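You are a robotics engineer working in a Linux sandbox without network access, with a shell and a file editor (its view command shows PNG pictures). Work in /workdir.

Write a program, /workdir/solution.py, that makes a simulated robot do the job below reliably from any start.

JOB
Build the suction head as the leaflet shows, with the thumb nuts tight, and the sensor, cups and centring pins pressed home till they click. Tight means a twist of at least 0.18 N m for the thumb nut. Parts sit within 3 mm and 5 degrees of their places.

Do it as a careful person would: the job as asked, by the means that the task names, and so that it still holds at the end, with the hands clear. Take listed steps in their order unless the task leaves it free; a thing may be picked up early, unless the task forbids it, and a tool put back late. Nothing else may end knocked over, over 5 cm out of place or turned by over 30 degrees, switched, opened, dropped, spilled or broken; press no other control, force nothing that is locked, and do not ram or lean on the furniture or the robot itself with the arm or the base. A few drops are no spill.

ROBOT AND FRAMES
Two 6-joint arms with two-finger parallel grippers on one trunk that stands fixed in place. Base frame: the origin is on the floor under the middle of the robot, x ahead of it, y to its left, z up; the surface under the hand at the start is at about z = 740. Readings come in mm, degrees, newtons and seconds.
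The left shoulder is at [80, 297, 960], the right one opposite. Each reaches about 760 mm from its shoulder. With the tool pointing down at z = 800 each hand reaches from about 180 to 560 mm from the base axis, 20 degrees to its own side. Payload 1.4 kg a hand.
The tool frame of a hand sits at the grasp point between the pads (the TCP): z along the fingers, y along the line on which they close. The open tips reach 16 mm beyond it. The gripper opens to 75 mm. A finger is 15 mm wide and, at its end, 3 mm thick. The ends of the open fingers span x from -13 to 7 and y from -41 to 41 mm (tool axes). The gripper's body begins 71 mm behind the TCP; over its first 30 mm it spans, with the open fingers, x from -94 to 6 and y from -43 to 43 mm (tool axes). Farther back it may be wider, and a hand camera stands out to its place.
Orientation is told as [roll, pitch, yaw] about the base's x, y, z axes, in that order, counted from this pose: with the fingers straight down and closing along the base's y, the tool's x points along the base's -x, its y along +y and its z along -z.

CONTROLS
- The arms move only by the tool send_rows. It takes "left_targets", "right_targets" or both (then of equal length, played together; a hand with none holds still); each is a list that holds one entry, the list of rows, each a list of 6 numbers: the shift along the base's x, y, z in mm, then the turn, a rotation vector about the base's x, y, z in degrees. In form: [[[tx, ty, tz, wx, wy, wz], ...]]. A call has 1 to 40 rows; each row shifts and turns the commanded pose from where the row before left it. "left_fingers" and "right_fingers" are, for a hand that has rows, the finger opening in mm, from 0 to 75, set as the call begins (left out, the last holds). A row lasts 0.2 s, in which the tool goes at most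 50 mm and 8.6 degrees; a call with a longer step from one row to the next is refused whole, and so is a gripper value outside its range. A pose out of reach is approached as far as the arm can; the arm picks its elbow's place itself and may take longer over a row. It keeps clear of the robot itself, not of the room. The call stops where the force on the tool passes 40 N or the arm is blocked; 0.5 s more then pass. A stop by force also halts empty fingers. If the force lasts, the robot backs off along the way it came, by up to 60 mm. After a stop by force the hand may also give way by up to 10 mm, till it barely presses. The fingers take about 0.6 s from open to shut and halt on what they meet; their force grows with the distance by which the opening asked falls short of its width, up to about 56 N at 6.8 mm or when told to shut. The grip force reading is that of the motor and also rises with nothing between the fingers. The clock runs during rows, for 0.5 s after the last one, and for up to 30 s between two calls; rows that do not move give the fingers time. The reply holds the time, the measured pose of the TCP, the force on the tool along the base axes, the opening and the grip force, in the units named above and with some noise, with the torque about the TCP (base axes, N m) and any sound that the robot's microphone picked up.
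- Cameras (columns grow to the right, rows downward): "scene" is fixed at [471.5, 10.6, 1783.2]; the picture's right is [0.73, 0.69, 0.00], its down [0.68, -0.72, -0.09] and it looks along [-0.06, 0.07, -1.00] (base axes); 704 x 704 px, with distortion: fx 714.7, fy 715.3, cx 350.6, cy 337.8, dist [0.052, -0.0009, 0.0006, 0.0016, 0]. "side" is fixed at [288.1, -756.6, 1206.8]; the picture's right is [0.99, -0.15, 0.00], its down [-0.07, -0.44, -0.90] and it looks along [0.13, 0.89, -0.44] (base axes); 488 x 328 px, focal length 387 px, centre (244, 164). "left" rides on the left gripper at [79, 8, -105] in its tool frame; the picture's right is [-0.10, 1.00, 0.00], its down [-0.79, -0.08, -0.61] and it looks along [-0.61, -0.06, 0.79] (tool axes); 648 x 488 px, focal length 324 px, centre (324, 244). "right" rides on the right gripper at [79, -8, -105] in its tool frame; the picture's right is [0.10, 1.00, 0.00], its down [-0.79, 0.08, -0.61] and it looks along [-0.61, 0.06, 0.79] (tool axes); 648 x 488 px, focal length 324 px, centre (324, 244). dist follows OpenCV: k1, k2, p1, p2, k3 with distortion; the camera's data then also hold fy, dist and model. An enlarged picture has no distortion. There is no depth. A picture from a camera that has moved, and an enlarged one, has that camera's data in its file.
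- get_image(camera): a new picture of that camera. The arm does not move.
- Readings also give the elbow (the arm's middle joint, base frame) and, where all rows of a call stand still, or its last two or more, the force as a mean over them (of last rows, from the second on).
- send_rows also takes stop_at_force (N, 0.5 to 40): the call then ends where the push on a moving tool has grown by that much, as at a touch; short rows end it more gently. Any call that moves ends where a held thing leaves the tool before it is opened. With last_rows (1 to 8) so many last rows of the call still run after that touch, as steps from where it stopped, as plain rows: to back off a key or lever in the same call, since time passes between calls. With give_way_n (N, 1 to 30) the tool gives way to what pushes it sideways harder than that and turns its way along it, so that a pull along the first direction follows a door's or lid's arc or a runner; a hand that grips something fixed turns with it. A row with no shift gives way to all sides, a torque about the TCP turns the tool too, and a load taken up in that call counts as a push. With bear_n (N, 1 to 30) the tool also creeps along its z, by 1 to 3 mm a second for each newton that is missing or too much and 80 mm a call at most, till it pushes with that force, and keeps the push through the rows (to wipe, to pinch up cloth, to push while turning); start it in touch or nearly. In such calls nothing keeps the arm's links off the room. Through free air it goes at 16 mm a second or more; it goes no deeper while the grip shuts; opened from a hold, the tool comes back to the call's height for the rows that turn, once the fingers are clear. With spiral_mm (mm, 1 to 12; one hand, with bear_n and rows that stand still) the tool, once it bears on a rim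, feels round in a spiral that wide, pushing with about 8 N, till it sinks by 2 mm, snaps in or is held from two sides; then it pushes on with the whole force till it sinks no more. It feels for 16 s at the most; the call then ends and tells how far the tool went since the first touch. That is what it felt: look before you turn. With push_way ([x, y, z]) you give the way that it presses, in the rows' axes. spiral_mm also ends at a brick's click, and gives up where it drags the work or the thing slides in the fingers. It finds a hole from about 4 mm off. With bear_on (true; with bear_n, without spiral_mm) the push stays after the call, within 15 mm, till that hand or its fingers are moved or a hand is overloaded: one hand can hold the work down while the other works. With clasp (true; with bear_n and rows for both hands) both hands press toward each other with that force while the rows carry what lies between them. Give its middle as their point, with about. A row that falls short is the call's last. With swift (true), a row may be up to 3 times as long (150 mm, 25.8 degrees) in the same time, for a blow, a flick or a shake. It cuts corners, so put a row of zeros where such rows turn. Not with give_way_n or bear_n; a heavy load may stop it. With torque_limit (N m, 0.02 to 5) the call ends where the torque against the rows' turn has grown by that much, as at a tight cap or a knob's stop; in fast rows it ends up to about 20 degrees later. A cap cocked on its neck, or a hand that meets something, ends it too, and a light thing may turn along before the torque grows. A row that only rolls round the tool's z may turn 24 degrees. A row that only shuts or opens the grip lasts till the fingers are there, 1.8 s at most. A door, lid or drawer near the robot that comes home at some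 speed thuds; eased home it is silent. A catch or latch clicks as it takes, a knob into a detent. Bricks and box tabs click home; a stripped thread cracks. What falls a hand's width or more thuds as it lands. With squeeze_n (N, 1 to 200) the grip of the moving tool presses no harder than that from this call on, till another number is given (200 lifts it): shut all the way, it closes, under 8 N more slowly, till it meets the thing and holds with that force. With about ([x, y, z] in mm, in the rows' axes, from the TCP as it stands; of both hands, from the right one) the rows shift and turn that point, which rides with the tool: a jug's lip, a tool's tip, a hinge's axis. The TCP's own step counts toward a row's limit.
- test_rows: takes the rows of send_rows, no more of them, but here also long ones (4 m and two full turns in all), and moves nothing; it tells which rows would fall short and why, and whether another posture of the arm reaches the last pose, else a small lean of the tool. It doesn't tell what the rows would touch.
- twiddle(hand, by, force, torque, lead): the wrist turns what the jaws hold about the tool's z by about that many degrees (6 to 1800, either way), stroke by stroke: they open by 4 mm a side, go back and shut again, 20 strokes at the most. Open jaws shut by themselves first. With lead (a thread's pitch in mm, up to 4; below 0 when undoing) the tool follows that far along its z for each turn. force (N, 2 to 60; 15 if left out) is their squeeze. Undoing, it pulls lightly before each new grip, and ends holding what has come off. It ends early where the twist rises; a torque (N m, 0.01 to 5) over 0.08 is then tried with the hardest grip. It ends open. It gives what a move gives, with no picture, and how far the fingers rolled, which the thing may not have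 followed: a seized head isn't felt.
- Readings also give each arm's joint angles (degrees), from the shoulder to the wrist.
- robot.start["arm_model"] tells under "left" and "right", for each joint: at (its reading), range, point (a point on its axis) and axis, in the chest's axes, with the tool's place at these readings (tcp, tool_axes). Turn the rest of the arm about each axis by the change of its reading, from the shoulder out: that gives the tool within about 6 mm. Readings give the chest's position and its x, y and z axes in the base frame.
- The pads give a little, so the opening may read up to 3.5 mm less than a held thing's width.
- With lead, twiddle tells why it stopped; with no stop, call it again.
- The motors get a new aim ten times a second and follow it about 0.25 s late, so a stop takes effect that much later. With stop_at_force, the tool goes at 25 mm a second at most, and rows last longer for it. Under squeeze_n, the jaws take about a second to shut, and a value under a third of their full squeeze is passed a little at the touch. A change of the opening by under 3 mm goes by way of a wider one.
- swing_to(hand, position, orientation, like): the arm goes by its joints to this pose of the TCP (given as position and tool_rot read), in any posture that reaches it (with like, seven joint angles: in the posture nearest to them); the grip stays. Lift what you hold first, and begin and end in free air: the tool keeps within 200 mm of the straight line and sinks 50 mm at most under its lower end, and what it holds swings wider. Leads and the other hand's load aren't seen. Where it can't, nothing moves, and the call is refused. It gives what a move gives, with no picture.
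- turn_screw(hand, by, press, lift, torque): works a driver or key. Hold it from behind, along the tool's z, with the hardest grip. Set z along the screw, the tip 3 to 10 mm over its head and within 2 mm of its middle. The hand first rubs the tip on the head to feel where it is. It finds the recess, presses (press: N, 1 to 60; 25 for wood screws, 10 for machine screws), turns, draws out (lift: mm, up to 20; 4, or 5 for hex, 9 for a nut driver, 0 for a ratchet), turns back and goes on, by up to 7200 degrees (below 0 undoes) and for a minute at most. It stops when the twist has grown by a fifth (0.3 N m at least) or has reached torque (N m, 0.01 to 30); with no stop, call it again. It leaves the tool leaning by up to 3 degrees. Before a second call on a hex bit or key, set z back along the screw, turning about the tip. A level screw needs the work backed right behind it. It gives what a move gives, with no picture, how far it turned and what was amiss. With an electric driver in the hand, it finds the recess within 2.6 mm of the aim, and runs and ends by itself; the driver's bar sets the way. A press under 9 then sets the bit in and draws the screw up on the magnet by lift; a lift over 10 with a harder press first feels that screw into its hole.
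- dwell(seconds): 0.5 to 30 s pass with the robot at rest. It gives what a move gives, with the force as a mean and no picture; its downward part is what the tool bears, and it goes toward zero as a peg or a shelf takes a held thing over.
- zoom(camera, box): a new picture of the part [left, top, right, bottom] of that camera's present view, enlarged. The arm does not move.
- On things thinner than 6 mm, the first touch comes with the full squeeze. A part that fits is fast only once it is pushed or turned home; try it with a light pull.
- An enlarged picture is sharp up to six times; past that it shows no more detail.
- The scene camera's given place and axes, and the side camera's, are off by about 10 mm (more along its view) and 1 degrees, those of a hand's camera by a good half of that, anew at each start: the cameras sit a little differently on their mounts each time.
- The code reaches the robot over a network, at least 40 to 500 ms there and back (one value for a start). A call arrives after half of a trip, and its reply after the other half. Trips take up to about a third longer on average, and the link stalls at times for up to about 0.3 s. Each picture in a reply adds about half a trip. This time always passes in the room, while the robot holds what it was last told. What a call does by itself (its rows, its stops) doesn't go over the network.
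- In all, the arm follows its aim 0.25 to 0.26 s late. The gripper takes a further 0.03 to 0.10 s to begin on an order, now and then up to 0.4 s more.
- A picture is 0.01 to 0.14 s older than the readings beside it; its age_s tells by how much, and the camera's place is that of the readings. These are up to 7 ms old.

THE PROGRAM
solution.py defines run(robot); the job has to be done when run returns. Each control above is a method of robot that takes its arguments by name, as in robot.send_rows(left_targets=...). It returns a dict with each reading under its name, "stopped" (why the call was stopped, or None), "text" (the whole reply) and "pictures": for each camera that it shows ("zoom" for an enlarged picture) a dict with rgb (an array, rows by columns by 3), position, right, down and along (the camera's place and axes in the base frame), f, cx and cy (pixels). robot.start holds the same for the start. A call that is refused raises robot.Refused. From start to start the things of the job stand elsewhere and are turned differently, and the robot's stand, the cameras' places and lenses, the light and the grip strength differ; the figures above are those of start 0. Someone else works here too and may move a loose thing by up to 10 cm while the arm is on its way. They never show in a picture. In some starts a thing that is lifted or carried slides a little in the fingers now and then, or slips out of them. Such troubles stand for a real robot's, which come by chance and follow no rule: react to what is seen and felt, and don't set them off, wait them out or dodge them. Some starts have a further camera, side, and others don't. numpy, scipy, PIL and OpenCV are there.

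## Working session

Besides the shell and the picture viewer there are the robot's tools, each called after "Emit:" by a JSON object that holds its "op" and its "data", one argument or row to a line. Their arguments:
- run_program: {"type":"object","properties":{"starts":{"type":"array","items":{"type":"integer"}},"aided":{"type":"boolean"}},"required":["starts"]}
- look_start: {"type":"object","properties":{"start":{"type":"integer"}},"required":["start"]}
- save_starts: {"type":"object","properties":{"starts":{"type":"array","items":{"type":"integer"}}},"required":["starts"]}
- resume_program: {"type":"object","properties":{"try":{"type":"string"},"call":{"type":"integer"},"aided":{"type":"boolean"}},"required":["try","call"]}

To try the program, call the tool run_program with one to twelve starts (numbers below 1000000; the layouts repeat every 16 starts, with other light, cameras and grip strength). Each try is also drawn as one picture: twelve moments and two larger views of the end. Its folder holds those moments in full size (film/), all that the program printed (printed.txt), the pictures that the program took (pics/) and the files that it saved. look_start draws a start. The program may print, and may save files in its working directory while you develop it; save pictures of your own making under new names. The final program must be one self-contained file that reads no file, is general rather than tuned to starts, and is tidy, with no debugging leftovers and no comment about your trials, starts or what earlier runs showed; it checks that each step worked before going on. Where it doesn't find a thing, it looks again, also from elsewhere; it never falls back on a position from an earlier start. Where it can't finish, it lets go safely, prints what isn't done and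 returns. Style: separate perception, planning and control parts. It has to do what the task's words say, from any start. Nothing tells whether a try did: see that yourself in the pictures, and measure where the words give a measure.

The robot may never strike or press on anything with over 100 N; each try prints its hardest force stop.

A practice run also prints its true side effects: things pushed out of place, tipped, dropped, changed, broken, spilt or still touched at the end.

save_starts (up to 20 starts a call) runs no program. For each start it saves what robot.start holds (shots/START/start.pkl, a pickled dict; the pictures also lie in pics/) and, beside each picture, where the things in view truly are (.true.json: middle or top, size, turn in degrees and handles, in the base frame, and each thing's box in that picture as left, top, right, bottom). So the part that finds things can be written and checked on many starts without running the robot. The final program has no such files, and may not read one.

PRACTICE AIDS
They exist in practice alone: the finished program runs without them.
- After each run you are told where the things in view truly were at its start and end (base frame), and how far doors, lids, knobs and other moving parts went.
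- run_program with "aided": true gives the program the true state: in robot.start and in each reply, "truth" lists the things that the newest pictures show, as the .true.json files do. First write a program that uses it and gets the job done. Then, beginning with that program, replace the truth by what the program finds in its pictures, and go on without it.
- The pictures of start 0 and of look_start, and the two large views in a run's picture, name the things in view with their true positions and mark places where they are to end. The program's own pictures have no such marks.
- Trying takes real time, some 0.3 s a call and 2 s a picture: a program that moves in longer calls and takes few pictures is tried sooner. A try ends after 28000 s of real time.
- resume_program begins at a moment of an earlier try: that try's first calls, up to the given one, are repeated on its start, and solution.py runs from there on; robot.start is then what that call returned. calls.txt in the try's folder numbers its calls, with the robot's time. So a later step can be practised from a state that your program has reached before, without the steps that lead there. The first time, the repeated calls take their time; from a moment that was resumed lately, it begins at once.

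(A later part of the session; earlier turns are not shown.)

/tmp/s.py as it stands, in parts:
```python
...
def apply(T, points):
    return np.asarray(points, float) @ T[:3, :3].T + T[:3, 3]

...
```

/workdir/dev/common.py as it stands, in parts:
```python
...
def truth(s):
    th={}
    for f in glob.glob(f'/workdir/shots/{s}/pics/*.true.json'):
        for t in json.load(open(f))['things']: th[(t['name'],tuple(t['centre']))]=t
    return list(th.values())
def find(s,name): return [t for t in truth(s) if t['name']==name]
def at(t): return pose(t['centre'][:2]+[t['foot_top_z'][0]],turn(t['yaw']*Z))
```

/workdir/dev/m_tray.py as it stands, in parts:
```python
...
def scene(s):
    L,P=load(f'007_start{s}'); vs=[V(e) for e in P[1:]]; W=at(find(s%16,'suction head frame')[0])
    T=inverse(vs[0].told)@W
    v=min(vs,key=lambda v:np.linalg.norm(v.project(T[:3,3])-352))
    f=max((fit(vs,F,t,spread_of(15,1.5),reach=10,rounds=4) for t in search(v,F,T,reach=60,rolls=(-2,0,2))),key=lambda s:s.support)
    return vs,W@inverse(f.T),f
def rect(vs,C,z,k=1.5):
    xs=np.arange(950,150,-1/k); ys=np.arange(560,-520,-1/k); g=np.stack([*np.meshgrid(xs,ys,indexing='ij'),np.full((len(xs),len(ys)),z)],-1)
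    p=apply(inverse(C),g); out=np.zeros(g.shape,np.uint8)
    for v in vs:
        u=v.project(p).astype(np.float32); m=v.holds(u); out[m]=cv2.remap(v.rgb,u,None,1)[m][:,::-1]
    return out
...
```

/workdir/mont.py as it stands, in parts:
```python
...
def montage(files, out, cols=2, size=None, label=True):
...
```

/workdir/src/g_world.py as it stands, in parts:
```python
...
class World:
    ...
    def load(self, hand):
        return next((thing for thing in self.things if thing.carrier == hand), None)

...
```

```bash
cd /workdir; cat dev/harness.py dev/e5.py dev/e6.py dev/e7.py dev/off.py dev/common.py dev/m_tray.py; cat mont.py; ls runs
```

```text
# ---------------- development harness ----------------
import pickle, time, os, sys, traceback
np.set_printoptions(suppress=True,linewidth=200,precision=1)
class Logged:
    def __init__(s,robot,n=0,verbose=1):
        s.robot=robot; s.start=robot.start; s.Refused=robot.Refused; s.log=[]; s.n=n; s.verbose=verbose
    def __getattr__(s,name):
        if name.startswith('__') or name=='robot': raise AttributeError(name)
        def call(**kw):
            try: r=getattr(s.robot,name)(**kw)
            except s.Refused as e: print('REFUSED',name,e); raise
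            s.n+=1
            s.log.append(dict(name=name,kw=kw,n=s.n,r={k:v for k,v in r.items() if k!='pictures'},pics={c:{k:v for k,v in p.items() if k!='rgb'} for c,p in r['pictures'].items()}))
            extra=[l for l in r['text'].split('\n') if not l.startswith(('left_','right_','time_s','chest','truth')) and 'joints allow' not in l] if not r['pictures'] else []
            if extra and s.verbose: print('  #%d %s t=%s'%(s.n,name,r.get('time_s')),' | '.join(extra)[:400])
            return r
        return call
    def save(s): pickle.dump(s.log,open('log.pkl','wb'))
def truth_things(r):
    T={}
    for t in r.get('truth',[]): T.setdefault(t['name'],[]).append(t)
    return T
def truth_pose(t): return pose(t['centre'][:2]+[t['foot_top_z'][0]],turn(t['yaw']*Z))
def aimed(p,yaw,lean=0,side=0): return pose(p,turn(yaw*Z)@turn(-lean*Y)@turn(side*X)@TOOL_DOWN)
def jline(arm,q): return np.linspace(arm.q,q,30)[1:]
def overlay(eye,things,name,k=-1):
    v=eye.views[k]; im=v.rgb[:,:,::-1].copy(); B=inverse(eye.camera())
    for t in things:
        for u in visible_edges(v,t.kind.shape,B@eye.world.pose(t),eye.world.screens(eye.camera(),[t]),4)[1].round().astype(int): im[u[1],u[0]]=(0,255,255)
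    cv2.imwrite(name+'.png',im)
def settle(arm,T,n=3,tag=''):
    out=[]
    for i in range(n):
        arm.follow(arm.line(T),pace=25,rest=1); e=step_between(T,arm.tool); out.append(e[:3].round(1))
        if np.linalg.norm(e[:2])<0.8 and abs(e[2])<1.5: break
    print('settle',tag,*out,'lead',(arm.aim-arm.q).round(2))
def calibrate(W,arm):
    F=W.calibration.frame()[:3,3]; s=arm.links.mirror
    for k,(off,yaw,lean) in enumerate((([-60,-40*s,200],30*s,5),([-50,-60*s,170],-20*s,20),([-60,-20*s,170],80*s,15))):
        q=W.calibration.joints(arm.hand,aimed(F+off,yaw,lean)); assert arm.links.slack(q)>0,q
        arm.follow(jline(arm,q),rest=1); arm.eye.look(); T=arm.tool
        if k==0: print('mount',arm.eye.learn_mount())
        print('frame',arm.eye.learn_from_frame(),step_between(T,arm.tool))
def park(arm): arm.follow(jline(arm,np.array([-75,0,105,70,90,0.])))
def azim(arm,p): return heading(p[:3]-arm.links.shoulder)
def pick(W,arm,th,zg,zc,yaw,lean,op,up=70,G0=None,**kw):
    """grip point zg on the part's axis lies at tool z=zc"""
    grasp=lambda: aimed(apply(W.pose(th),[0,0,zg]),yaw,lean)@pose([0,0,-zc])
    T=grasp()@pose([0,0,-55]); q=W.calibration.joints(arm.hand,shifted(T,[0,0,40])); assert arm.links.slack(q)>0,q
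    arm.follow(jline(arm,q),opening=op); settle(arm,T,1)
    arm.eye.look(apply(W.pose(th),th.kind.shape.middle),th.kind.shape.radius+10)
    f=arm.eye.sight(th); print('sight',th.kind.name,round(f.support,2),f.count,step_between(th.local,f.local)); th.local=f.local; overlay(arm.eye,[th],'pick%d'%W.body.robot.n)
    settle(arm,grasp(),3,'grasp')
    r=arm.send([STILL],0,**kw); print('grip',arm.opening,r[arm.hand+'_grip_force'])
    W.hand_over(th,arm.hand); th.doubt=spread_of([2,1,2],[2,4,2])
    arm.follow(arm.line(shifted(arm.tool,[0,0,up])),pace=20); print('lifted',arm.opening)
def inhand(W,arm,th):
    f=arm.eye.sight(th); print('inhand',round(f.support,2),f.count,step_between(th.local,f.local),np.sqrt(np.diag(f.doubt)).round(2)); th.local=f.local
def hover(W,arm,th,seat,gap,yaw):
    """seat: function giving the world pose of the part at the mouth"""
    def goal():
        S=seat(); L=th.local
        c=[shifted(S,[0,0,gap])@pose(R=turn(a*Z))@inverse(L) for a in (np.arange(0,360,1) if th.kind.is_round else (0,180))]
        return min(c,key=lambda T:abs(wrap(heading(-T[:3,0])-yaw)))
    q=W.calibration.joints(arm.hand,shifted(goal(),[0,0,50])); assert arm.links.slack(q)>0,q
    arm.follow(jline(arm,q)); settle(arm,goal(),1)
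    for k in range(2):
        arm.eye.look(apply(W.pose(th),[0,0,10]),45); T=arm.tool; print('frame',arm.eye.learn_from_frame(),step_between(T,arm.tool)); inhand(W,arm,th)
        print('err',step_between(goal(),arm.tool)); overlay(arm.eye,[th,W.frame],'hover%d'%W.body.robot.n)
        if k==0: settle(arm,goal(),3,'hover')
def press(W,arm,th,seat,n=3,**kw):
    way=(arm.links.pose(arm.q)@inverse(arm.tool))[:3,:3]@-Z
    r=arm.send([STILL]*n,push_way=[float(v) for v in way],**kw); arm.aim=arm.q
    print('pressed',step_between(seat(),W.pose(th))[:3],r[arm.hand+'_wrist_force'],arm.opening); return r
def release(W,arm,th,op,up=60):
    arm.send([STILL],op); W.hand_over(th,'frame'); th.doubt=spread_of([1,1,4],2)
    T=arm.tool@pose([0,0,-up]); settle(arm,T,1,'away'); W.calibration.frame_disturbed(1,.5)
    arm.eye.look(apply(W.pose(th),th.kind.shape.middle),50); print('frame',arm.eye.learn_from_frame(),W.calibration.x[6:9])
    f=arm.eye.sight(th); th.local=f.local; print('placed',round(f.support,2),f.local[:3,3],f.local[:2,2]*57); overlay(arm.eye,[th,W.frame],'done%d'%W.body.robot.n)
def setup(robot):
    R=Logged(robot); TT=truth_things(robot.start); W=World(Body(R),truth_pose(TT['suction head frame'][0]))
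    return R,TT,W,{h:Arm(W,h) for h in HANDS}
def add(W,kind,t):
    th=Thing(kind,truth_pose(t),spread_of([4,4,2],[1,1,2])); W.things.append(th); return th
def checkpoint(R,W,A,TT):
    rb=W.body.robot; W.body.robot=None
    for a in A.values(): a.eye.views=[]
    import copy
    st=dict(cal=W.calibration.__dict__.copy(),things=[(t.kind.name,t.local,t.doubt,t.carrier) for t in W.things[1:]],aim={h:a.aim for h,a in A.items()},TT=TT,n=R.n,readings=W.body.readings); st['cal'].pop('links')
    pickle.dump(st,open('state%d.pkl'%R.n,'wb')); W.body.robot=rb; print('CHECKPOINT',R.n)
def restore(robot,f):
    st=pickle.load(open(f,'rb')); R=Logged(robot,st['n']); B=Body(R); B.readings=st['readings']; W=World(B,st['cal']['frame_at_first']); W.calibration.__dict__.update(st['cal'])
    K={k.name:k for k in globals().values() if isinstance(k,Kind)}
    W.things+=[Thing(K[n],l,d,c) for n,l,d,c in st['things']]; A={h:Arm(W,h) for h in HANDS}
    for h in A: A[h].aim=st['aim'][h]
    return R,st['TT'],W,A
def run(robot):
    R,TT,W,A=setup(robot); r,l=A['right'],A['left']
    try:
        park(l); calibrate(W,r)
        on=lambda xy,z: (lambda: W.calibration.frame()@pose([*xy,z]))
        th=add(W,SENSOR,TT['tray sensor'][0]); W.things.append(Thing(SENSOR_TRAY,pose(th.local[:3,3]+[-95,35,-12]),spread_of(2,1)))
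        pick(W,r,th,60,4,azim(r,th.local[:3,3]),27,40,60)
        seat=on(COLLAR,SOCKET_TOP); hover(W,r,th,seat,8,azim(r,seat()[:3,3])); checkpoint(R,W,A,TT)
        print(press(W,r,th,seat,bear_n=20,spiral_mm=4)['text']); release(W,r,th,40); checkpoint(R,W,A,TT)
        print(R.test_rows(right_targets=[[[0,0,10,0,0,0]]])['text'])
        park(r); calibrate(W,l)
        th=add(W,SLEEVE,TT['spacer sleeve'][2])
        pick(W,l,th,33,4,azim(l,th.local[:3,3]),0,40,110)
        seat=on((100,55),STUD_TOP); hover(W,l,th,seat,8,azim(l,seat()[:3,3])); checkpoint(R,W,A,TT)
        press(W,l,th,seat,bear_n=8,spiral_mm=4); release(W,l,th,40); checkpoint(R,W,A,TT)
    finally: R.save()
def run(robot):
    R,TT,W,A=setup(robot); r,l=A['right'],A['left']; rng=np.random.default_rng(0); np.set_printoptions(precision=2)
    try:
        q=r.q; t=W.body.readings['time_s']; r.relax(); print('relax',r.q-q,W.body.readings['time_s']-t)
        park(l)
        for p,yaw,lean in(([400,-100,900],30,0),([560,-60,900],30,25),([330,-250,900],90,0)):
            T=aimed(p,yaw,lean); r.follow(jline(r,W.calibration.joints('right',shifted(T,[0,0,30]))))
            for k in range(2):
                r.follow(r.line(T),pace=15,rest=1); print('arrive',step_between(T,r.tool)[:3],'lead',r.aim-r.q)
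                print('trim',round(r.trim(np.array([0,0,20.]),apply(T,[0,0,20.])+rng.normal(0,1,3),Z),2))
                q=r.q; p0=r.tool[:3,3]; d=r.levers(np.zeros(3))[:,1]; r.set_aim(q+[0,1,0,0,0,0],q+[0,1.4,0,0,0,0],q+[0,1.8,0,0,0,0]); print('dip',r.q-q,r.tool[:3,3]-p0,d)
                r.follow(r.line(shifted(T,[3,-4,25])))
            q=r.q; t=W.body.readings['time_s']; r.relax(); print('relax',r.q-q,W.body.readings['time_s']-t)
    finally: R.save()
"""offline helpers"""
import sys, glob, pickle, json, cv2, numpy as np
sys.path.insert(0,'/workdir'); sys.path.insert(0,'/workdir/dev')
from mont import montage
def load(run):
    """log entries with pictures; rgb attached lazily via e['file']"""
    L=pickle.load(open(f'/workdir/runs/{run}/log.pkl','rb'))
    files=sorted(f for f in glob.glob(f'/workdir/runs/{run}/pics/*.png') if not f.split('/')[-1].startswith('000_'))
    P=[e for e in L if e['pics']]
    assert len(P)==len(files),(len(P),len(files))
    for e,f in zip(P,files):
        e['file']=f; e['cam']=e['kw']['camera']; e['pic']=list(e['pics'].values())[0]
    return L,P
def rgb(e): return cv2.imread(e['file'])[:,:,::-1].copy()
def src(*names):
    ns={}
    for f in sorted(glob.glob('/workdir/src/*.py')):
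        if not names or any(f.split('/')[-1].startswith(n) for n in names): exec(compile(open(f).read(),f,'exec'),ns)
    return ns
def draw(G,view,things,T,screens=(),img=None,col=(0,255,255),s=1):
    if img is None: img=cv2.resize(view.rgb[:,:,::-1],None,fx=s,fy=s,interpolation=cv2.INTER_CUBIC).copy()
    for k,(shape,at) in enumerate(things):
        others=[(sh,T@a) for j,(sh,a) in enumerate(things) if j!=k]
        _,px,_=G['visible_edges'](view,shape,T@at,others+list(screens),4)
        for u,v in px: img[int(round((v+.5)*s-.5)),int(round((u+.5)*s-.5))]=col
    return img
import sys; sys.path.insert(0,'/workdir/dev')
from off import *
from bundle import bundle
import base
G=src('a','b','d'); globals().update(G)
def fingers(gap):
    out=[]
    for s in(-1,1):
        st=[(16,6.3,-6.1,0,2.85),(-10.7,6.3,-28.8,.7,7.6),(-46.5,6.3,-63.5,3.9,22.5)]
        sec=[[(f,s*i,z),(f,s*o,z),(b,s*i,z),(b,s*o,z)] for z,f,b,i,o in st]
        A,B,C=np.array(sec,float)
        pcs=[Solid(np.r_[A,B],lines=[(A[1],B[1]),(A[2],B[2]),(A[0],A[1]),(A[0],A[2])]),Solid(np.r_[B,C],lines=[(B[1],C[1]),(B[2],B[2]*.5+C[2]*.5)]),box((-95,7),(s*4,s*24),(-70,-46.5),drawn=False)]
        out.append((Shape(*pcs),pose([0,s*(gap/2-.1),0])))
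    out.append((Shape(box((-95,7),(-43,43),(-100,-62))),np.eye(4)))
    return out
def mount(h):
    s=1 if h=='right' else -1
    r=unit([0.0972*s,0.9953,0]); a=unit([-0.6096,0.0595*s,0.7905]); d=np.cross(a,r)
    return pose([79.3,-7.75*s,-104.6],Rotation.from_matrix(np.c_[r,d,a]).as_matrix())
def V(e): return View(dict(e['pic'],rgb=rgb(e)))
def calib(P,h):
    T0=inverse(mount(h)); vs=[V(e) for e in P if e['cam']==h and e['pic']['f']<330][:6]; th=fingers(75)[:2]
    c=[shifted(T0,[x,y,0]) for x in(-6,0,6) for y in(-6,0,6)]
    f=max((fit(vs[:2],th,t,spread_of(5,.4),reach=10) for t in c),key=lambda f:f.support)
    return fit(vs,th,f.T,spread_of(5,.4),reach=4).T
def truth(s):
    th={}
    for f in glob.glob(f'/workdir/shots/{s}/pics/*.true.json'):
        for t in json.load(open(f))['things']: th[(t['name'],tuple(t['centre']))]=t
    return list(th.values())
def find(s,name): return [t for t in truth(s) if t['name']==name]
def at(t): return pose(t['centre'][:2]+[t['foot_top_z'][0]],turn(t['yaw']*Z))
from common import *
exec(open('/workdir/dev/m_frame.py').read().split("par=dict")[0].split('\n',1)[1])
F=frame(dict(t=14,b=8,wy=40,w0=-85,w1=-66,w2=60,w3=85,sr=3.9,sx=100,sy=55,br=9.9,bh=34,bx=102.5,bi=5,cr=10.8,ch=34,cx=38,ci=6.1,dr=2.9,dh=26,d0=-47,d1=-9))
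def scene(s):
    L,P=load(f'007_start{s}'); vs=[V(e) for e in P[1:]]; W=at(find(s%16,'suction head frame')[0])
    T=inverse(vs[0].told)@W
    v=min(vs,key=lambda v:np.linalg.norm(v.project(T[:3,3])-352))
    f=max((fit(vs,F,t,spread_of(15,1.5),reach=10,rounds=4) for t in search(v,F,T,reach=60,rolls=(-2,0,2))),key=lambda s:s.support)
    return vs,W@inverse(f.T),f
def rect(vs,C,z,k=1.5):
    xs=np.arange(950,150,-1/k); ys=np.arange(560,-520,-1/k); g=np.stack([*np.meshgrid(xs,ys,indexing='ij'),np.full((len(xs),len(ys)),z)],-1)
    p=apply(inverse(C),g); out=np.zeros(g.shape,np.uint8)
    for v in vs:
        u=v.project(p).astype(np.float32); m=v.holds(u); out[m]=cv2.remap(v.rgb,u,None,1)[m][:,::-1]
    return out
if __name__=='__main__':
  for s in(17,19,20,21,22,23,24,27,28,29,30,31):
    vs,C,f=scene(s); print(s,len(vs),round(vs[0].f),round(f.support,2),step_between(vs[0].told,C).round(1),np.sqrt(np.diag(np.linalg.inv(f.information))).round(2),{np.round(v.told[:3,2],3).tobytes() for v in vs}.__len__())
    if s==28: cv2.imwrite('/workdir/v/a.png',rect(vs,C,752))
import sys, cv2, numpy as np
def montage(files, out, cols=2, size=None, label=True):
    ims=[cv2.imread(f) if isinstance(f,str) else f for f in files]
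    if size: ims=[cv2.resize(im,(size,int(size*im.shape[0]/im.shape[1])),interpolation=cv2.INTER_AREA) for im in ims]
    H=max(i.shape[0] for i in ims); W=max(i.shape[1] for i in ims)
    rows=(len(ims)+cols-1)//cols
    M=np.zeros((rows*H,cols*W,3),np.uint8)
    for k,im in enumerate(ims):
        im=im.copy()
        if label and isinstance(files[k],str): cv2.putText(im,files[k].split('/')[-1][:-4],(3,14),0,0.5,(0,255,255),1)
        M[k//cols*H:k//cols*H+im.shape[0],k%cols*W:k%cols*W+im.shape[1]]=im
    cv2.imwrite(out,M)
if __name__=='__main__':
    montage(sys.argv[4:],sys.argv[1],int(sys.argv[2]),int(sys.argv[3]) or None)
002_start0
003_start0
004_start0
004_start14
004_start15
005_start0
006_start0
006_start3
007_start17
007_start19
007_start20
007_start21
007_start22
007_start23
007_start24
007_start27
007_start28
007_start29
007_start30
007_start31
008_start0
009_start0
010_start0
```

View /workdir/start0/pics/000_scene.png

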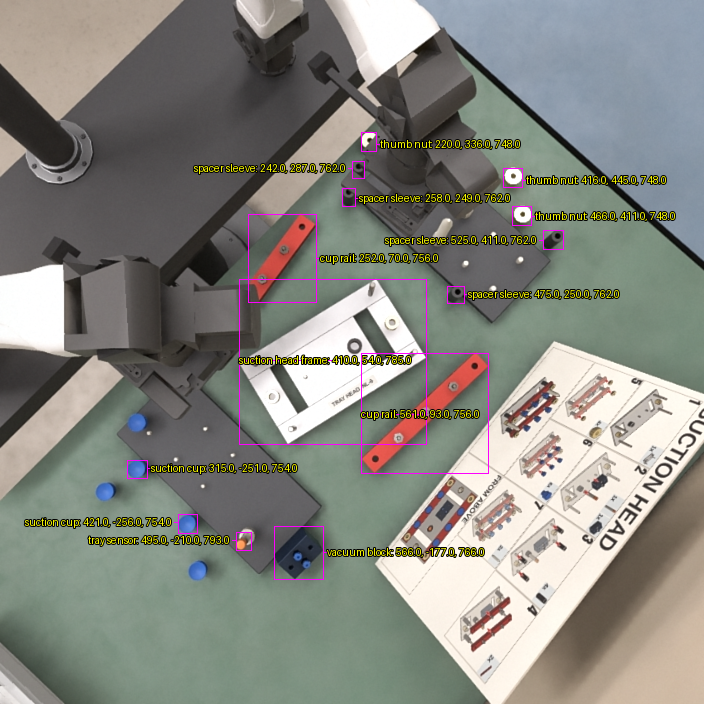

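```bash
cd /workdir; ls v pics shots/0 shots/0/pics runs/009_start0 | head -120; nproc; free -m
```

```text
pics:

runs/009_start0:
calls.txt
done28.png
done59.png
film
film.png
hover18.png
hover23.png
hover49.png
hover54.png
log.pkl
pick11.png
pick40.png
pics
printed.txt
solution.py
state23.pkl
state28.pkl
state54.pkl
state59.pkl

shots/0:
pics
start.pkl

shots/0/pics:
000_left.json
000_left.png
000_left.true.json
000_right.json
000_right.png
000_right.true.json
000_scene.json
000_scene.png
000_scene.true.json
000_side.json
000_side.png
000_side.true.json

v:
a.png
b.png
leaf2.png
leaf3.png
leaf4.png
leaf5.png
sc0.png
sc1.png
sc2.png
sc3.png
2
               total        used        free      shared  buff/cache   available
Mem:            3984         341        3627          13         233        3643
Swap:              0           0           0
```

View /workdir/v/leaf2.png

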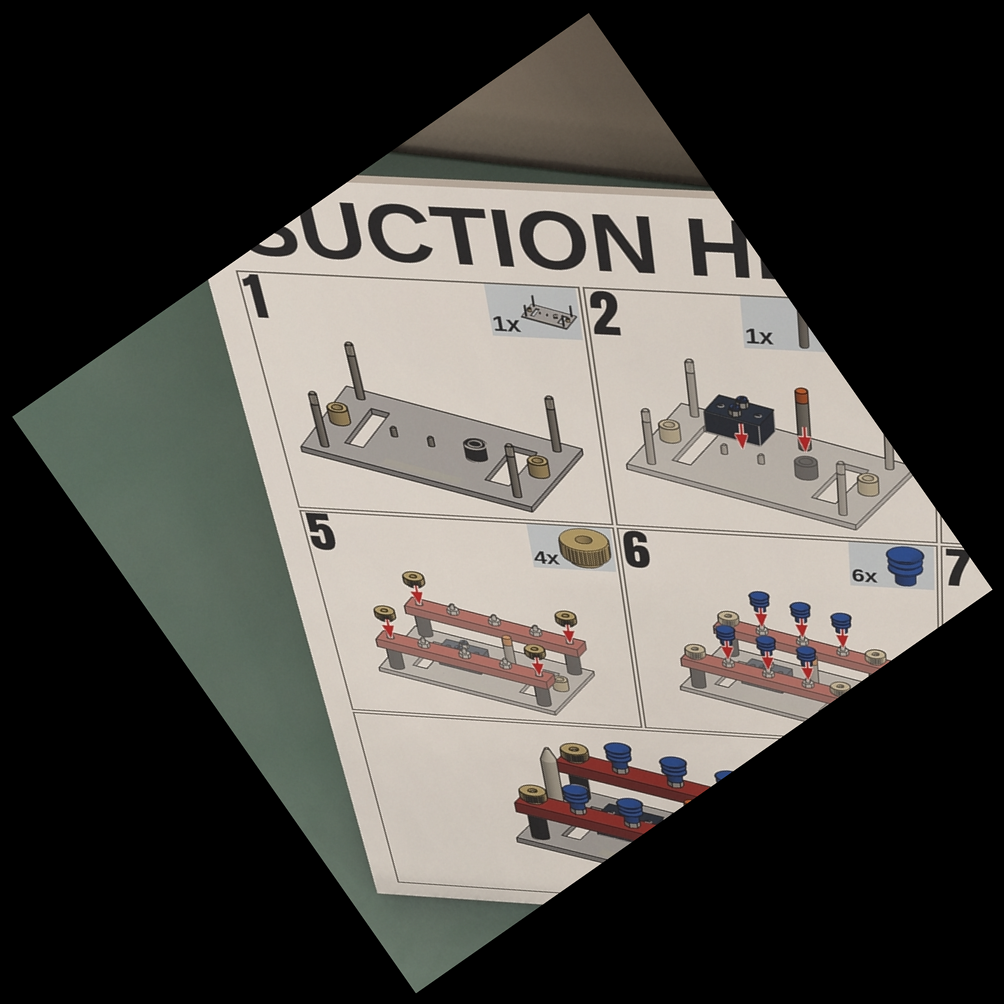

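View /workdir/v/leaf5.png

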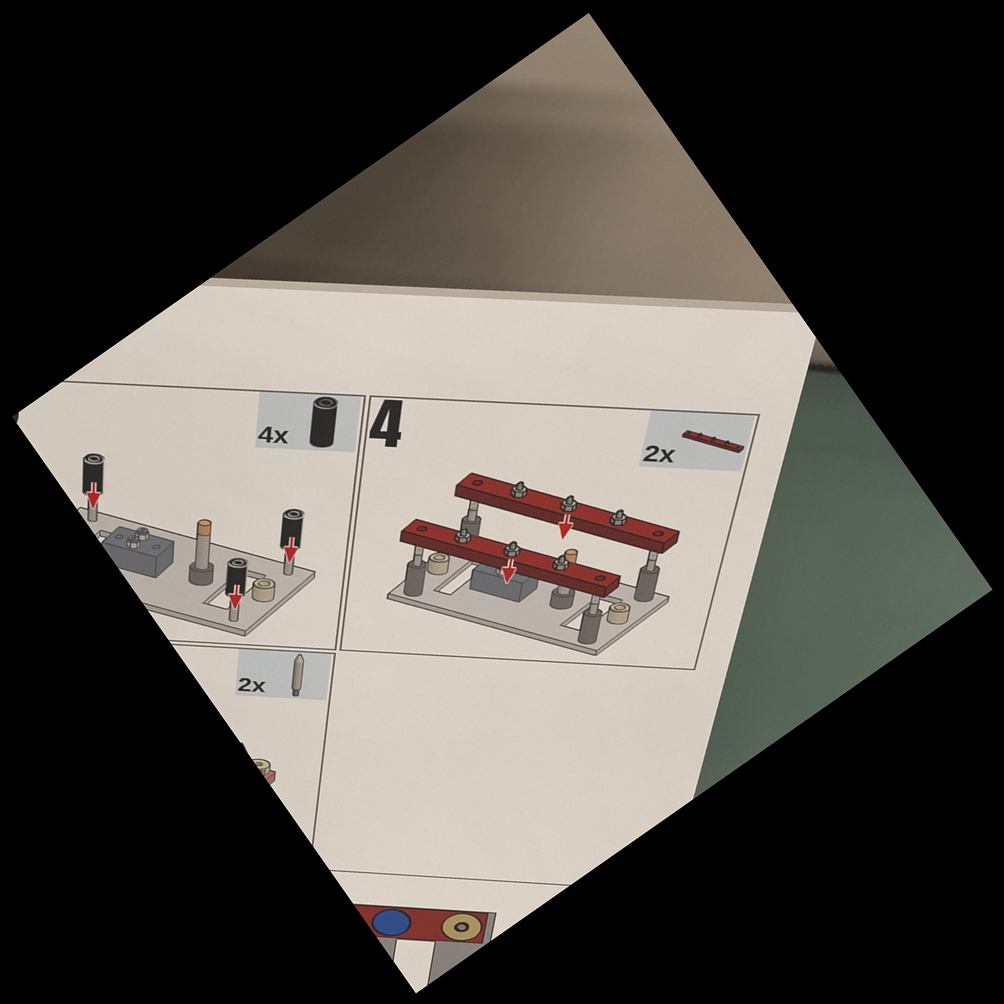

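```bash
cd /workdir; cat > dev/t_lay.py <<'E'
from common import *
np.set_printoptions(suppress=True,linewidth=200,precision=0)
S={'l':np.array([60,300]),'r':np.array([60,-300])}
d=lambda p,h:int(np.linalg.norm(np.array(p[:2])-S[h]))
for s in range(16):
    F=at(find(s,'suction head frame')[0]); st=[apply(F,[100*i,55*j,0]) for i in(-1,1) for j in(-1,1)]
    print(s,'F',F[:2,3],int(find(s,'suction head frame')[0]['yaw']),'studs l',sorted(d(p,'l') for p in st),'r',sorted(d(p,'r') for p in st),
      'rails',[(int(t['centre'][0]),int(t['centre'][1]),int(t['yaw']),min(d(t['centre'],h) for h in 'lr')) for t in find(s,'cup rail')],
      'far',max((min(d(t['centre'],h) for h in 'lr'),t['name'][:6]) for t in truth(s) if t['name'] in('spacer sleeve','thumb nut','suction cup','vacuum block','tray sensor')))
E
python3 dev/t_lay.py; cat shots/0/pics/000_scene.true.json | head -c 900
```

```text
0 F [410.  54.] 75 studs l [349, 425, 459, 519] r [383, 448, 565, 611] rails [(252, 70, -82, 299), (561, 93, 86, 542)] far (520, 'vacuum')
1 F [446.  37.] -87 studs l [365, 464, 496, 573] r [409, 506, 542, 619] rails [(325, 109, 83, 326), (567, 32, -93, 573)] far (612, 'spacer')
2 F [479.  15.] -90 studs l [408, 508, 529, 610] r [422, 520, 552, 630] rails [(297, -48, -84, 345), (594, -27, 84, 599)] far (550, 'spacer')
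3 F [428. -78.] -91 studs l [419, 508, 569, 637] r [334, 438, 450, 532] rails [(307, -109, -97, 312), (580, -75, -90, 566)] far (630, 'spacer')
4 F [420. 158.] -97 studs l [319, 375, 429, 472] r [468, 534, 647, 696] rails [(283, 138, -96, 275), (540, 140, 92, 505)] far (555, 'thumb ')
5 F [456.  63.] -92 studs l [370, 475, 475, 561] r [429, 518, 578, 647] rails [(340, 67, -92, 364), (606, 78, -94, 589)] far (594, 'suctio')
6 F [507.   4.] -89 studs l [437, 536, 559, 640] r [443, 543, 561, 643] rails [(360, 11, -84, 416), (631, -66, -93, 617)] far (625, 'vacuum')
7 F [500. -75.] -90 studs l [473, 566, 611, 686] r [404, 503, 510, 592] rails [(371, -17, -89, 420), (665, -57, 95, 651)] far (637, 'thumb ')
8 F [439.  30.] -94 studs l [370, 473, 484, 567] r [394, 483, 545, 612] rails [(277, 54, 92, 328), (582, -12, -74, 596)] far (566, 'spacer')
9 F [470. 125.] -93 studs l [367, 443, 476, 537] r [479, 561, 639, 702] rails [(287, 129, 97, 284), (580, 154, -89, 540)] far (575, 'thumb ')
10 F [447.  79.] -95 studs l [360, 452, 467, 541] r [430, 512, 591, 653] rails [(330, 94, -88, 339), (569, 43, -85, 570)] far (606, 'suctio')
11 F [522.  46.] -90 studs l [435, 539, 539, 626] r [475, 572, 603, 682] rails [(372, 30, -92, 412), (659, 26, -103, 658)] far (641, 'suctio')
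12 F [399.  61.] -78 studs l [305, 393, 463, 526] r [396, 496, 519, 599] rails [(267, 107, 93, 283), (530, 75, -90, 521)] far (550, 'thumb ')
13 F [484.  74.] -90 studs l [389, 492, 495, 579] r [459, 551, 600, 673] rails [(358, 112, -88, 352), (610, 71, -85, 595)] far (675, 'spacer')
14 F [477. 125.] -88 studs l [366, 458, 474, 548] r [487, 577, 634, 705] rails [(320, 159, -74, 295), (607, 79, -89, 589)] far (606, 'suctio')
15 F [375.  55.] -89 studs l [296, 395, 433, 506] r [364, 451, 522, 586] rails [(266, 112, -90, 278), (495, 102, 81, 477)] far (521, 'spacer')
{"time_s": 0.0, "things": [{"name": "suction head frame", "centre": [410.0, 54.0, 785.0], "size": [240.0, 140.0, 90.0], "yaw": 75.0, "tilt": 0, "foot_top_z": [740.0, 830.0], "box": [239, 279, 426, 444]}, {"name": "vacuum block", "centre": [566.0, -177.0, 766.0], "size": [56.0, 36.0, 41.0], "yaw": 88.0, "tilt": 23, "foot_top_z": [740.0, 792.0], "box": [274, 526, 323, 579]}, {"name": "spacer sleeve", "centre": [525.0, 411.0, 762.0], "size": [18.0, 18.0, 45.0], "yaw": -169.0, "tilt": 0, "foot_top_z": [740.0, 785.0], "box": [543, 230, 563, 249]}, {"name": "spacer sleeve", "centre": [258.0, 249.0, 762.0], "size": [18.0, 18.0, 45.0], "yaw": 111.0, "tilt": 0, "foot_top_z": [740.0, 785.0], "box": [342, 188, 355, 206]}, {"name": "spacer sleeve", "centre": [475.0, 250.0, 762.0], "size": [18.0, 18.0, 45.0], "yaw": 10.0, "tilt": 0, "foot_top_z": [740.0, 785.0], "box": [447, 286, 464, 303]}, {"name":
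```

```bash
cd /workdir; python3 - <<'E'
import sys; sys.path.insert(0,'dev')
from m_tray import *
ims=[]
for s in(17,19,20,21,22,23,24,27,28,29,30,31):
    vs,C,f=scene(s); im=rect(vs,C,752,0.62)[70:,:]; cv2.putText(im,str(s%16),(5,25),0,0.8,(0,255,255),2); ims.append(im)
montage(ims,'v/a.png',3)
E
```

```text
(no output)
```

View /workdir/v/a.png

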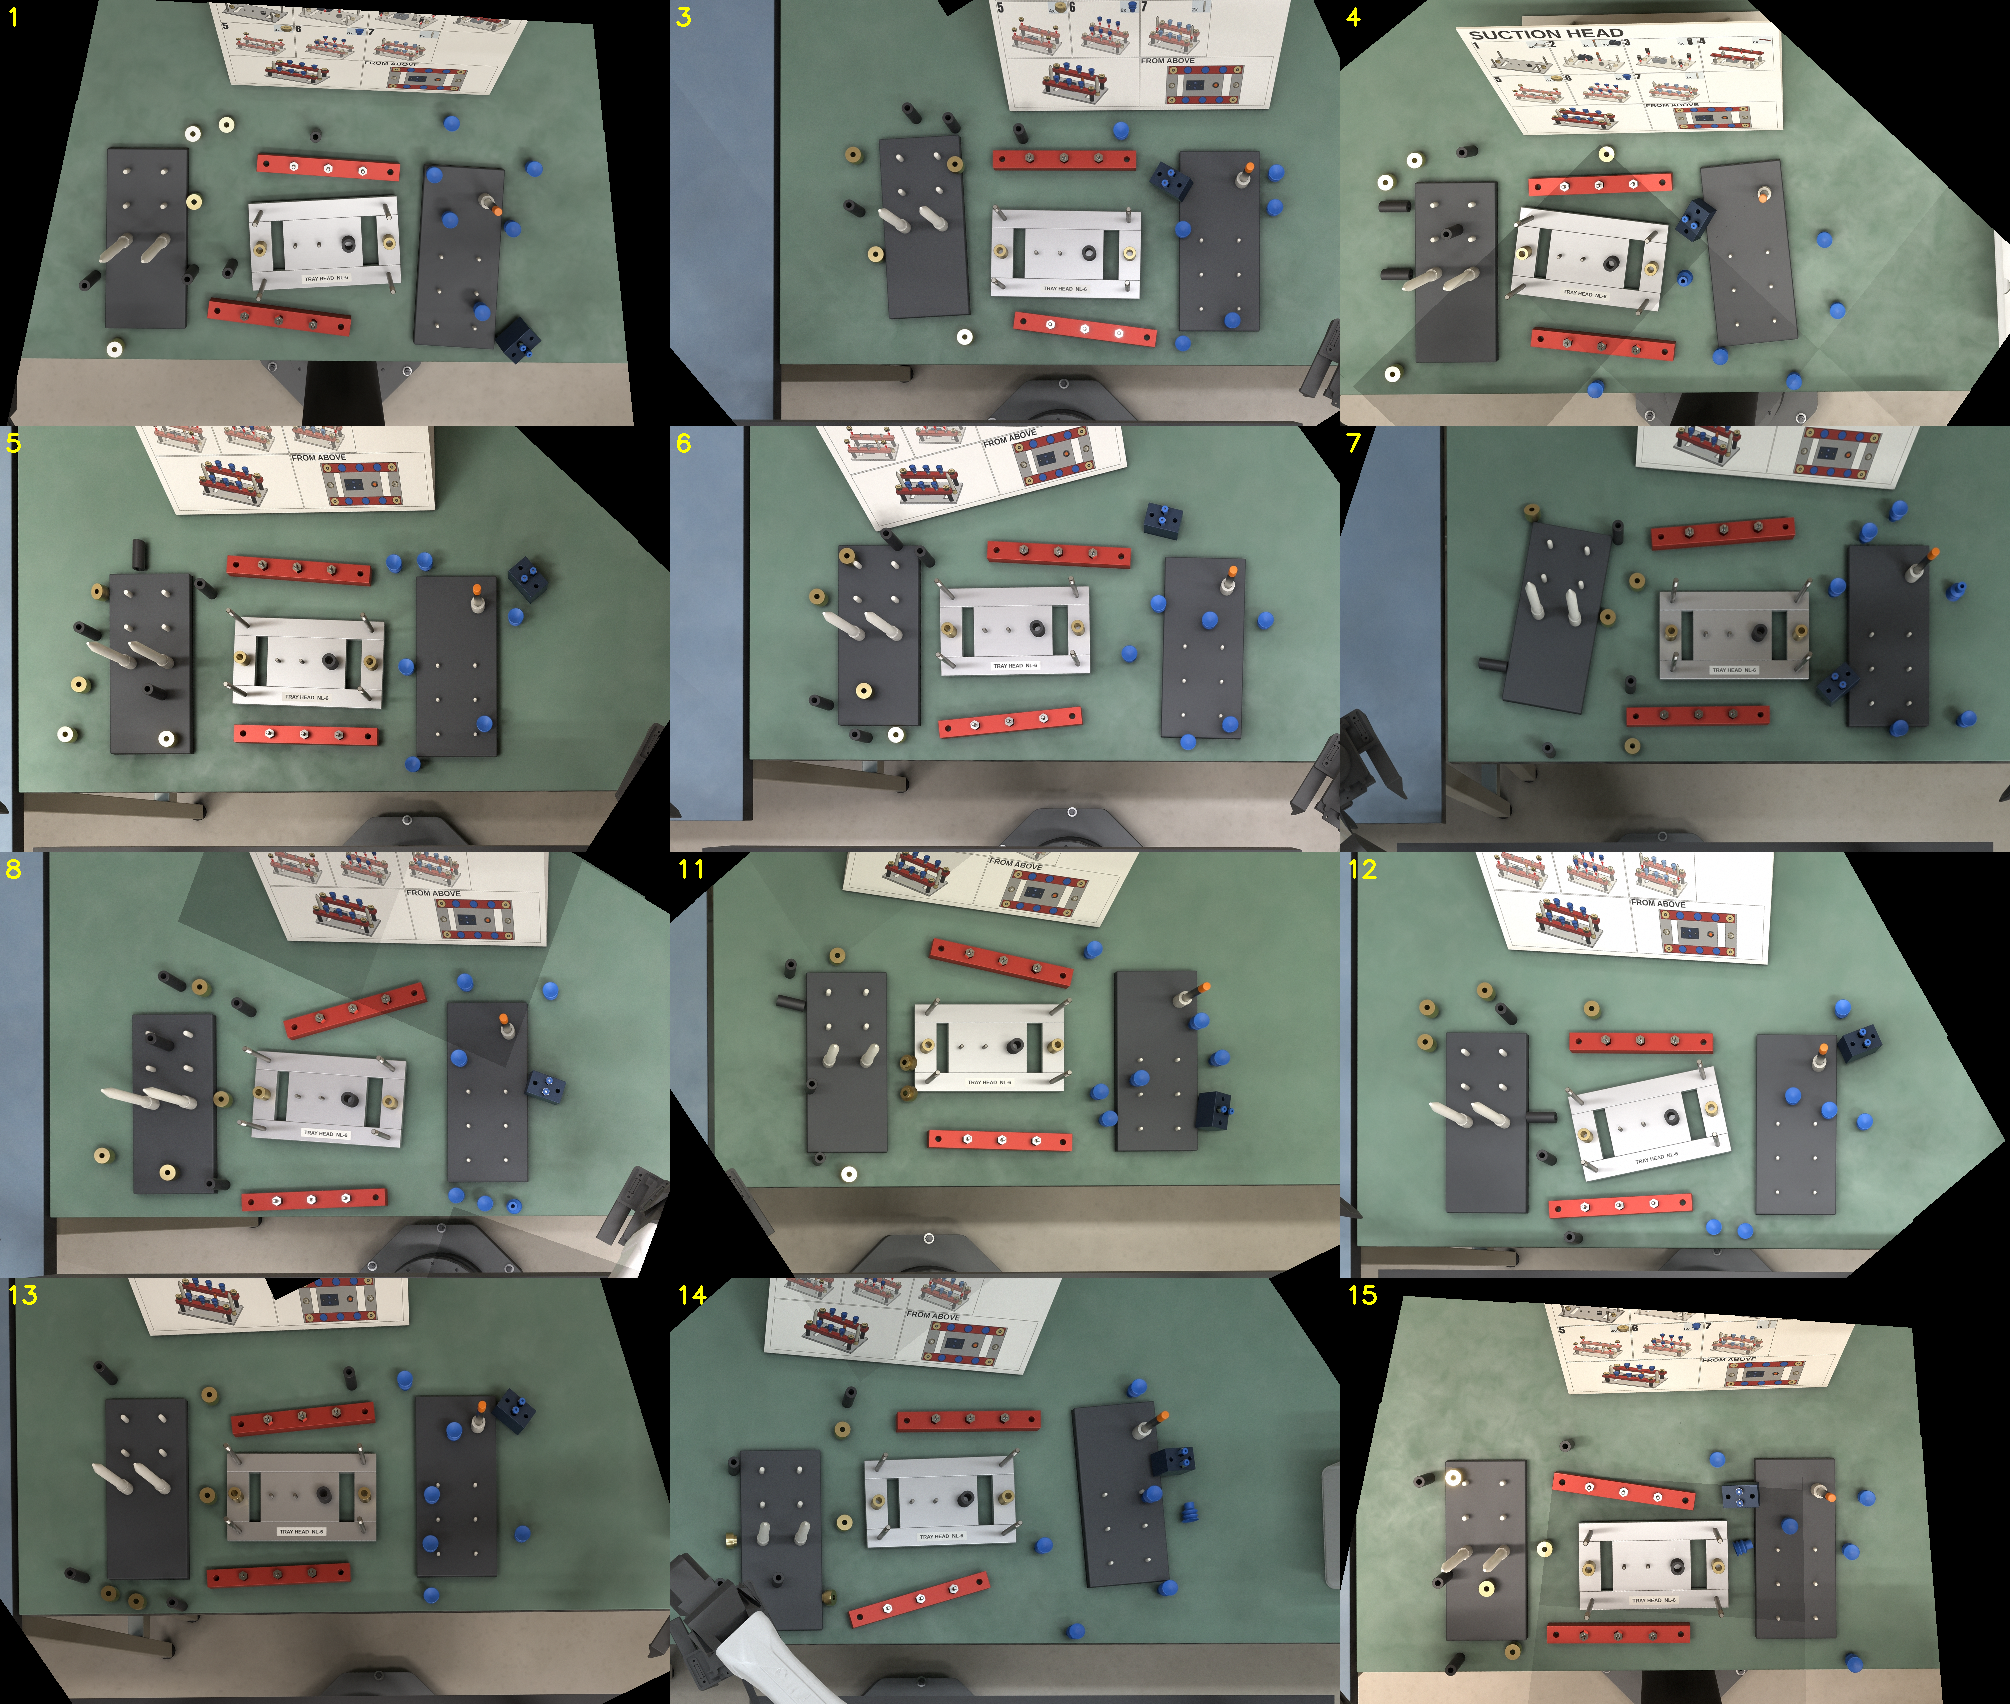

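```bash
cd /workdir; python3 - <<'E'
import sys; sys.path.insert(0,'dev')
from common import *
j=json.load(open('shots/0/pics/000_scene.json')); 
def bp(u,v,z):
    d=np.array(j['right'])*(u-j['cx'])/j['f']+np.array(j['down'])*(v-j['cy'])/j['f']+np.array(j['along']); p=np.array(j['position']); return p+d*(z-p[2])/d[2]
print(bp(456,294,785),bp(553,240,770),bp(522,214,757))
P=np.array([bp(*u,766) for u in((465,264),(494,235),(521,260),(493,289))]); print(P,P.mean(0))
for t in truth(0): print(t['name'],t['centre'],t['yaw'],t['tilt'])
E
cat runs/009_start0/printed.txt | tail -30 | cut -c1-220
```

```text
[473.3076601  225.19182636 785.        ] [521.77923922 382.39171215 770.        ] [463.5165012  384.82725939 757.        ]
[[453.18463871 270.39135174 766.        ]
 [454.92551832 330.64274477 766.        ]
 [508.00497981 330.24464048 766.        ]
 [507.11430154 271.17955698 766.        ]] [480.80735959 300.61457349 766.        ]
suction head frame [410.0, 54.0, 785.0] 75.0 0
vacuum block [566.0, -177.0, 766.0] 88.0 23
spacer sleeve [525.0, 411.0, 762.0] -169.0 0
spacer sleeve [258.0, 249.0, 762.0] 111.0 0
spacer sleeve [475.0, 250.0, 762.0] 10.0 0
spacer sleeve [242.0, 287.0, 762.0] -161.0 0
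cup rail [252.0, 70.0, 756.0] -82.0 0
cup rail [561.0, 93.0, 756.0] 86.0 0
tray sensor [495.0, -210.0, 793.0] 90.0 0
thumb nut [416.0, 445.0, 748.0] -91.0 0
thumb nut [350.0, 358.0, 760.0] 170.0 0
thumb nut [220.0, 336.0, 748.0] -50.0 0
thumb nut [466.0, 411.0, 748.0] -88.0 0
suction cup [421.0, -256.0, 754.0] -15.0 0
suction cup [315.0, -251.0, 754.0] 164.0 0
suction cup [259.0, -98.0, 754.0] 109.0 0
settle away [-0.2 -1.3 -5.3] lead [-0.2 -1.1  0.1  0.9 -0.3 -0.2]
frame True [-0.5  0.1  0. ]
placed 0.79 [36.5  0.7 15.3] [0.1 0.1]
CHECKPOINT 28
  #29 test_rows t=None every row is in reach
every row is in reach
mount True
frame True [ 3.3 -7.8  0.5  0.  -1.4  4.8]
frame True [-1.8 -2.  -0.2 -0.2  0.1 -0.4]
frame True [-0.1  1.7  0.5  0.2 -0.1  0.3]
settle  [-2.  -2.1 -3.7] lead [-0.6  0.4  0.4 -0.3 -0.5 -0.7]
sight spacer sleeve 0.83 355 [-1.6  4.4 -2.5  0.7 -0.2  0. ]
settle grasp [-1.7 -2.  -2.2] [-0.8 -2.1 -2.4] [-0.8 -2.1 -2.4] lead [-0.5 -1.4  1.1 -0.7 -0.4 -0.6]
grip 16.0 55.8
lifted 16.0
settle  [-1.2 -0.9 -3.1] lead [-0.5  0.   0.9 -0.7 -0.5 -0.1]
frame True [ 0.7 -1.9  1.  -0.3 -0.2 -0. ]
inhand 0.73 175 [-0.6 -1.6  0.9  0.3  0.1  0. ] [0.2 0.1 0.3 0.1 0.2 2. ]
err [-0.4 -4.4 -2.9 -0.1  0.7  0.3]
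settle hover [-0.8  0.4 -2.4] [-1.3 -1.5 -2.8] [-0.6 -0.2 -1. ] lead [-0.4 -1.1 -0.4  0.1 -0.4 -0.4]
frame True [-0.  -0.7 -0.1 -0.1 -0.   0. ]
inhand 0.77 175 [-0.1 -0.   0.2  0.1  0.   0. ] [0.2 0.1 0.3 0.1 0.2 2. ]
err [-0.5 -1.  -1.3  0.1  0.3 -0.1]
CHECKPOINT 54
  #55 send_rows t=110.8 the left tool went since the first touch: [-0.3, -0.6, -0.1]
pressed [ 4.3 -4.5 -2.3] [-2.0, 0.6, 8.5] 16.0
settle away [ -0.2  -1.5 -19.4] lead [ 0.1 -2.6 -2.5  3.1  0.6 -0.2]
frame True [-1.1 -0.4 -0.2]
placed 0.28 [95.5 46.3 80.9] [-1.9  1.6]
CHECKPOINT 59
```

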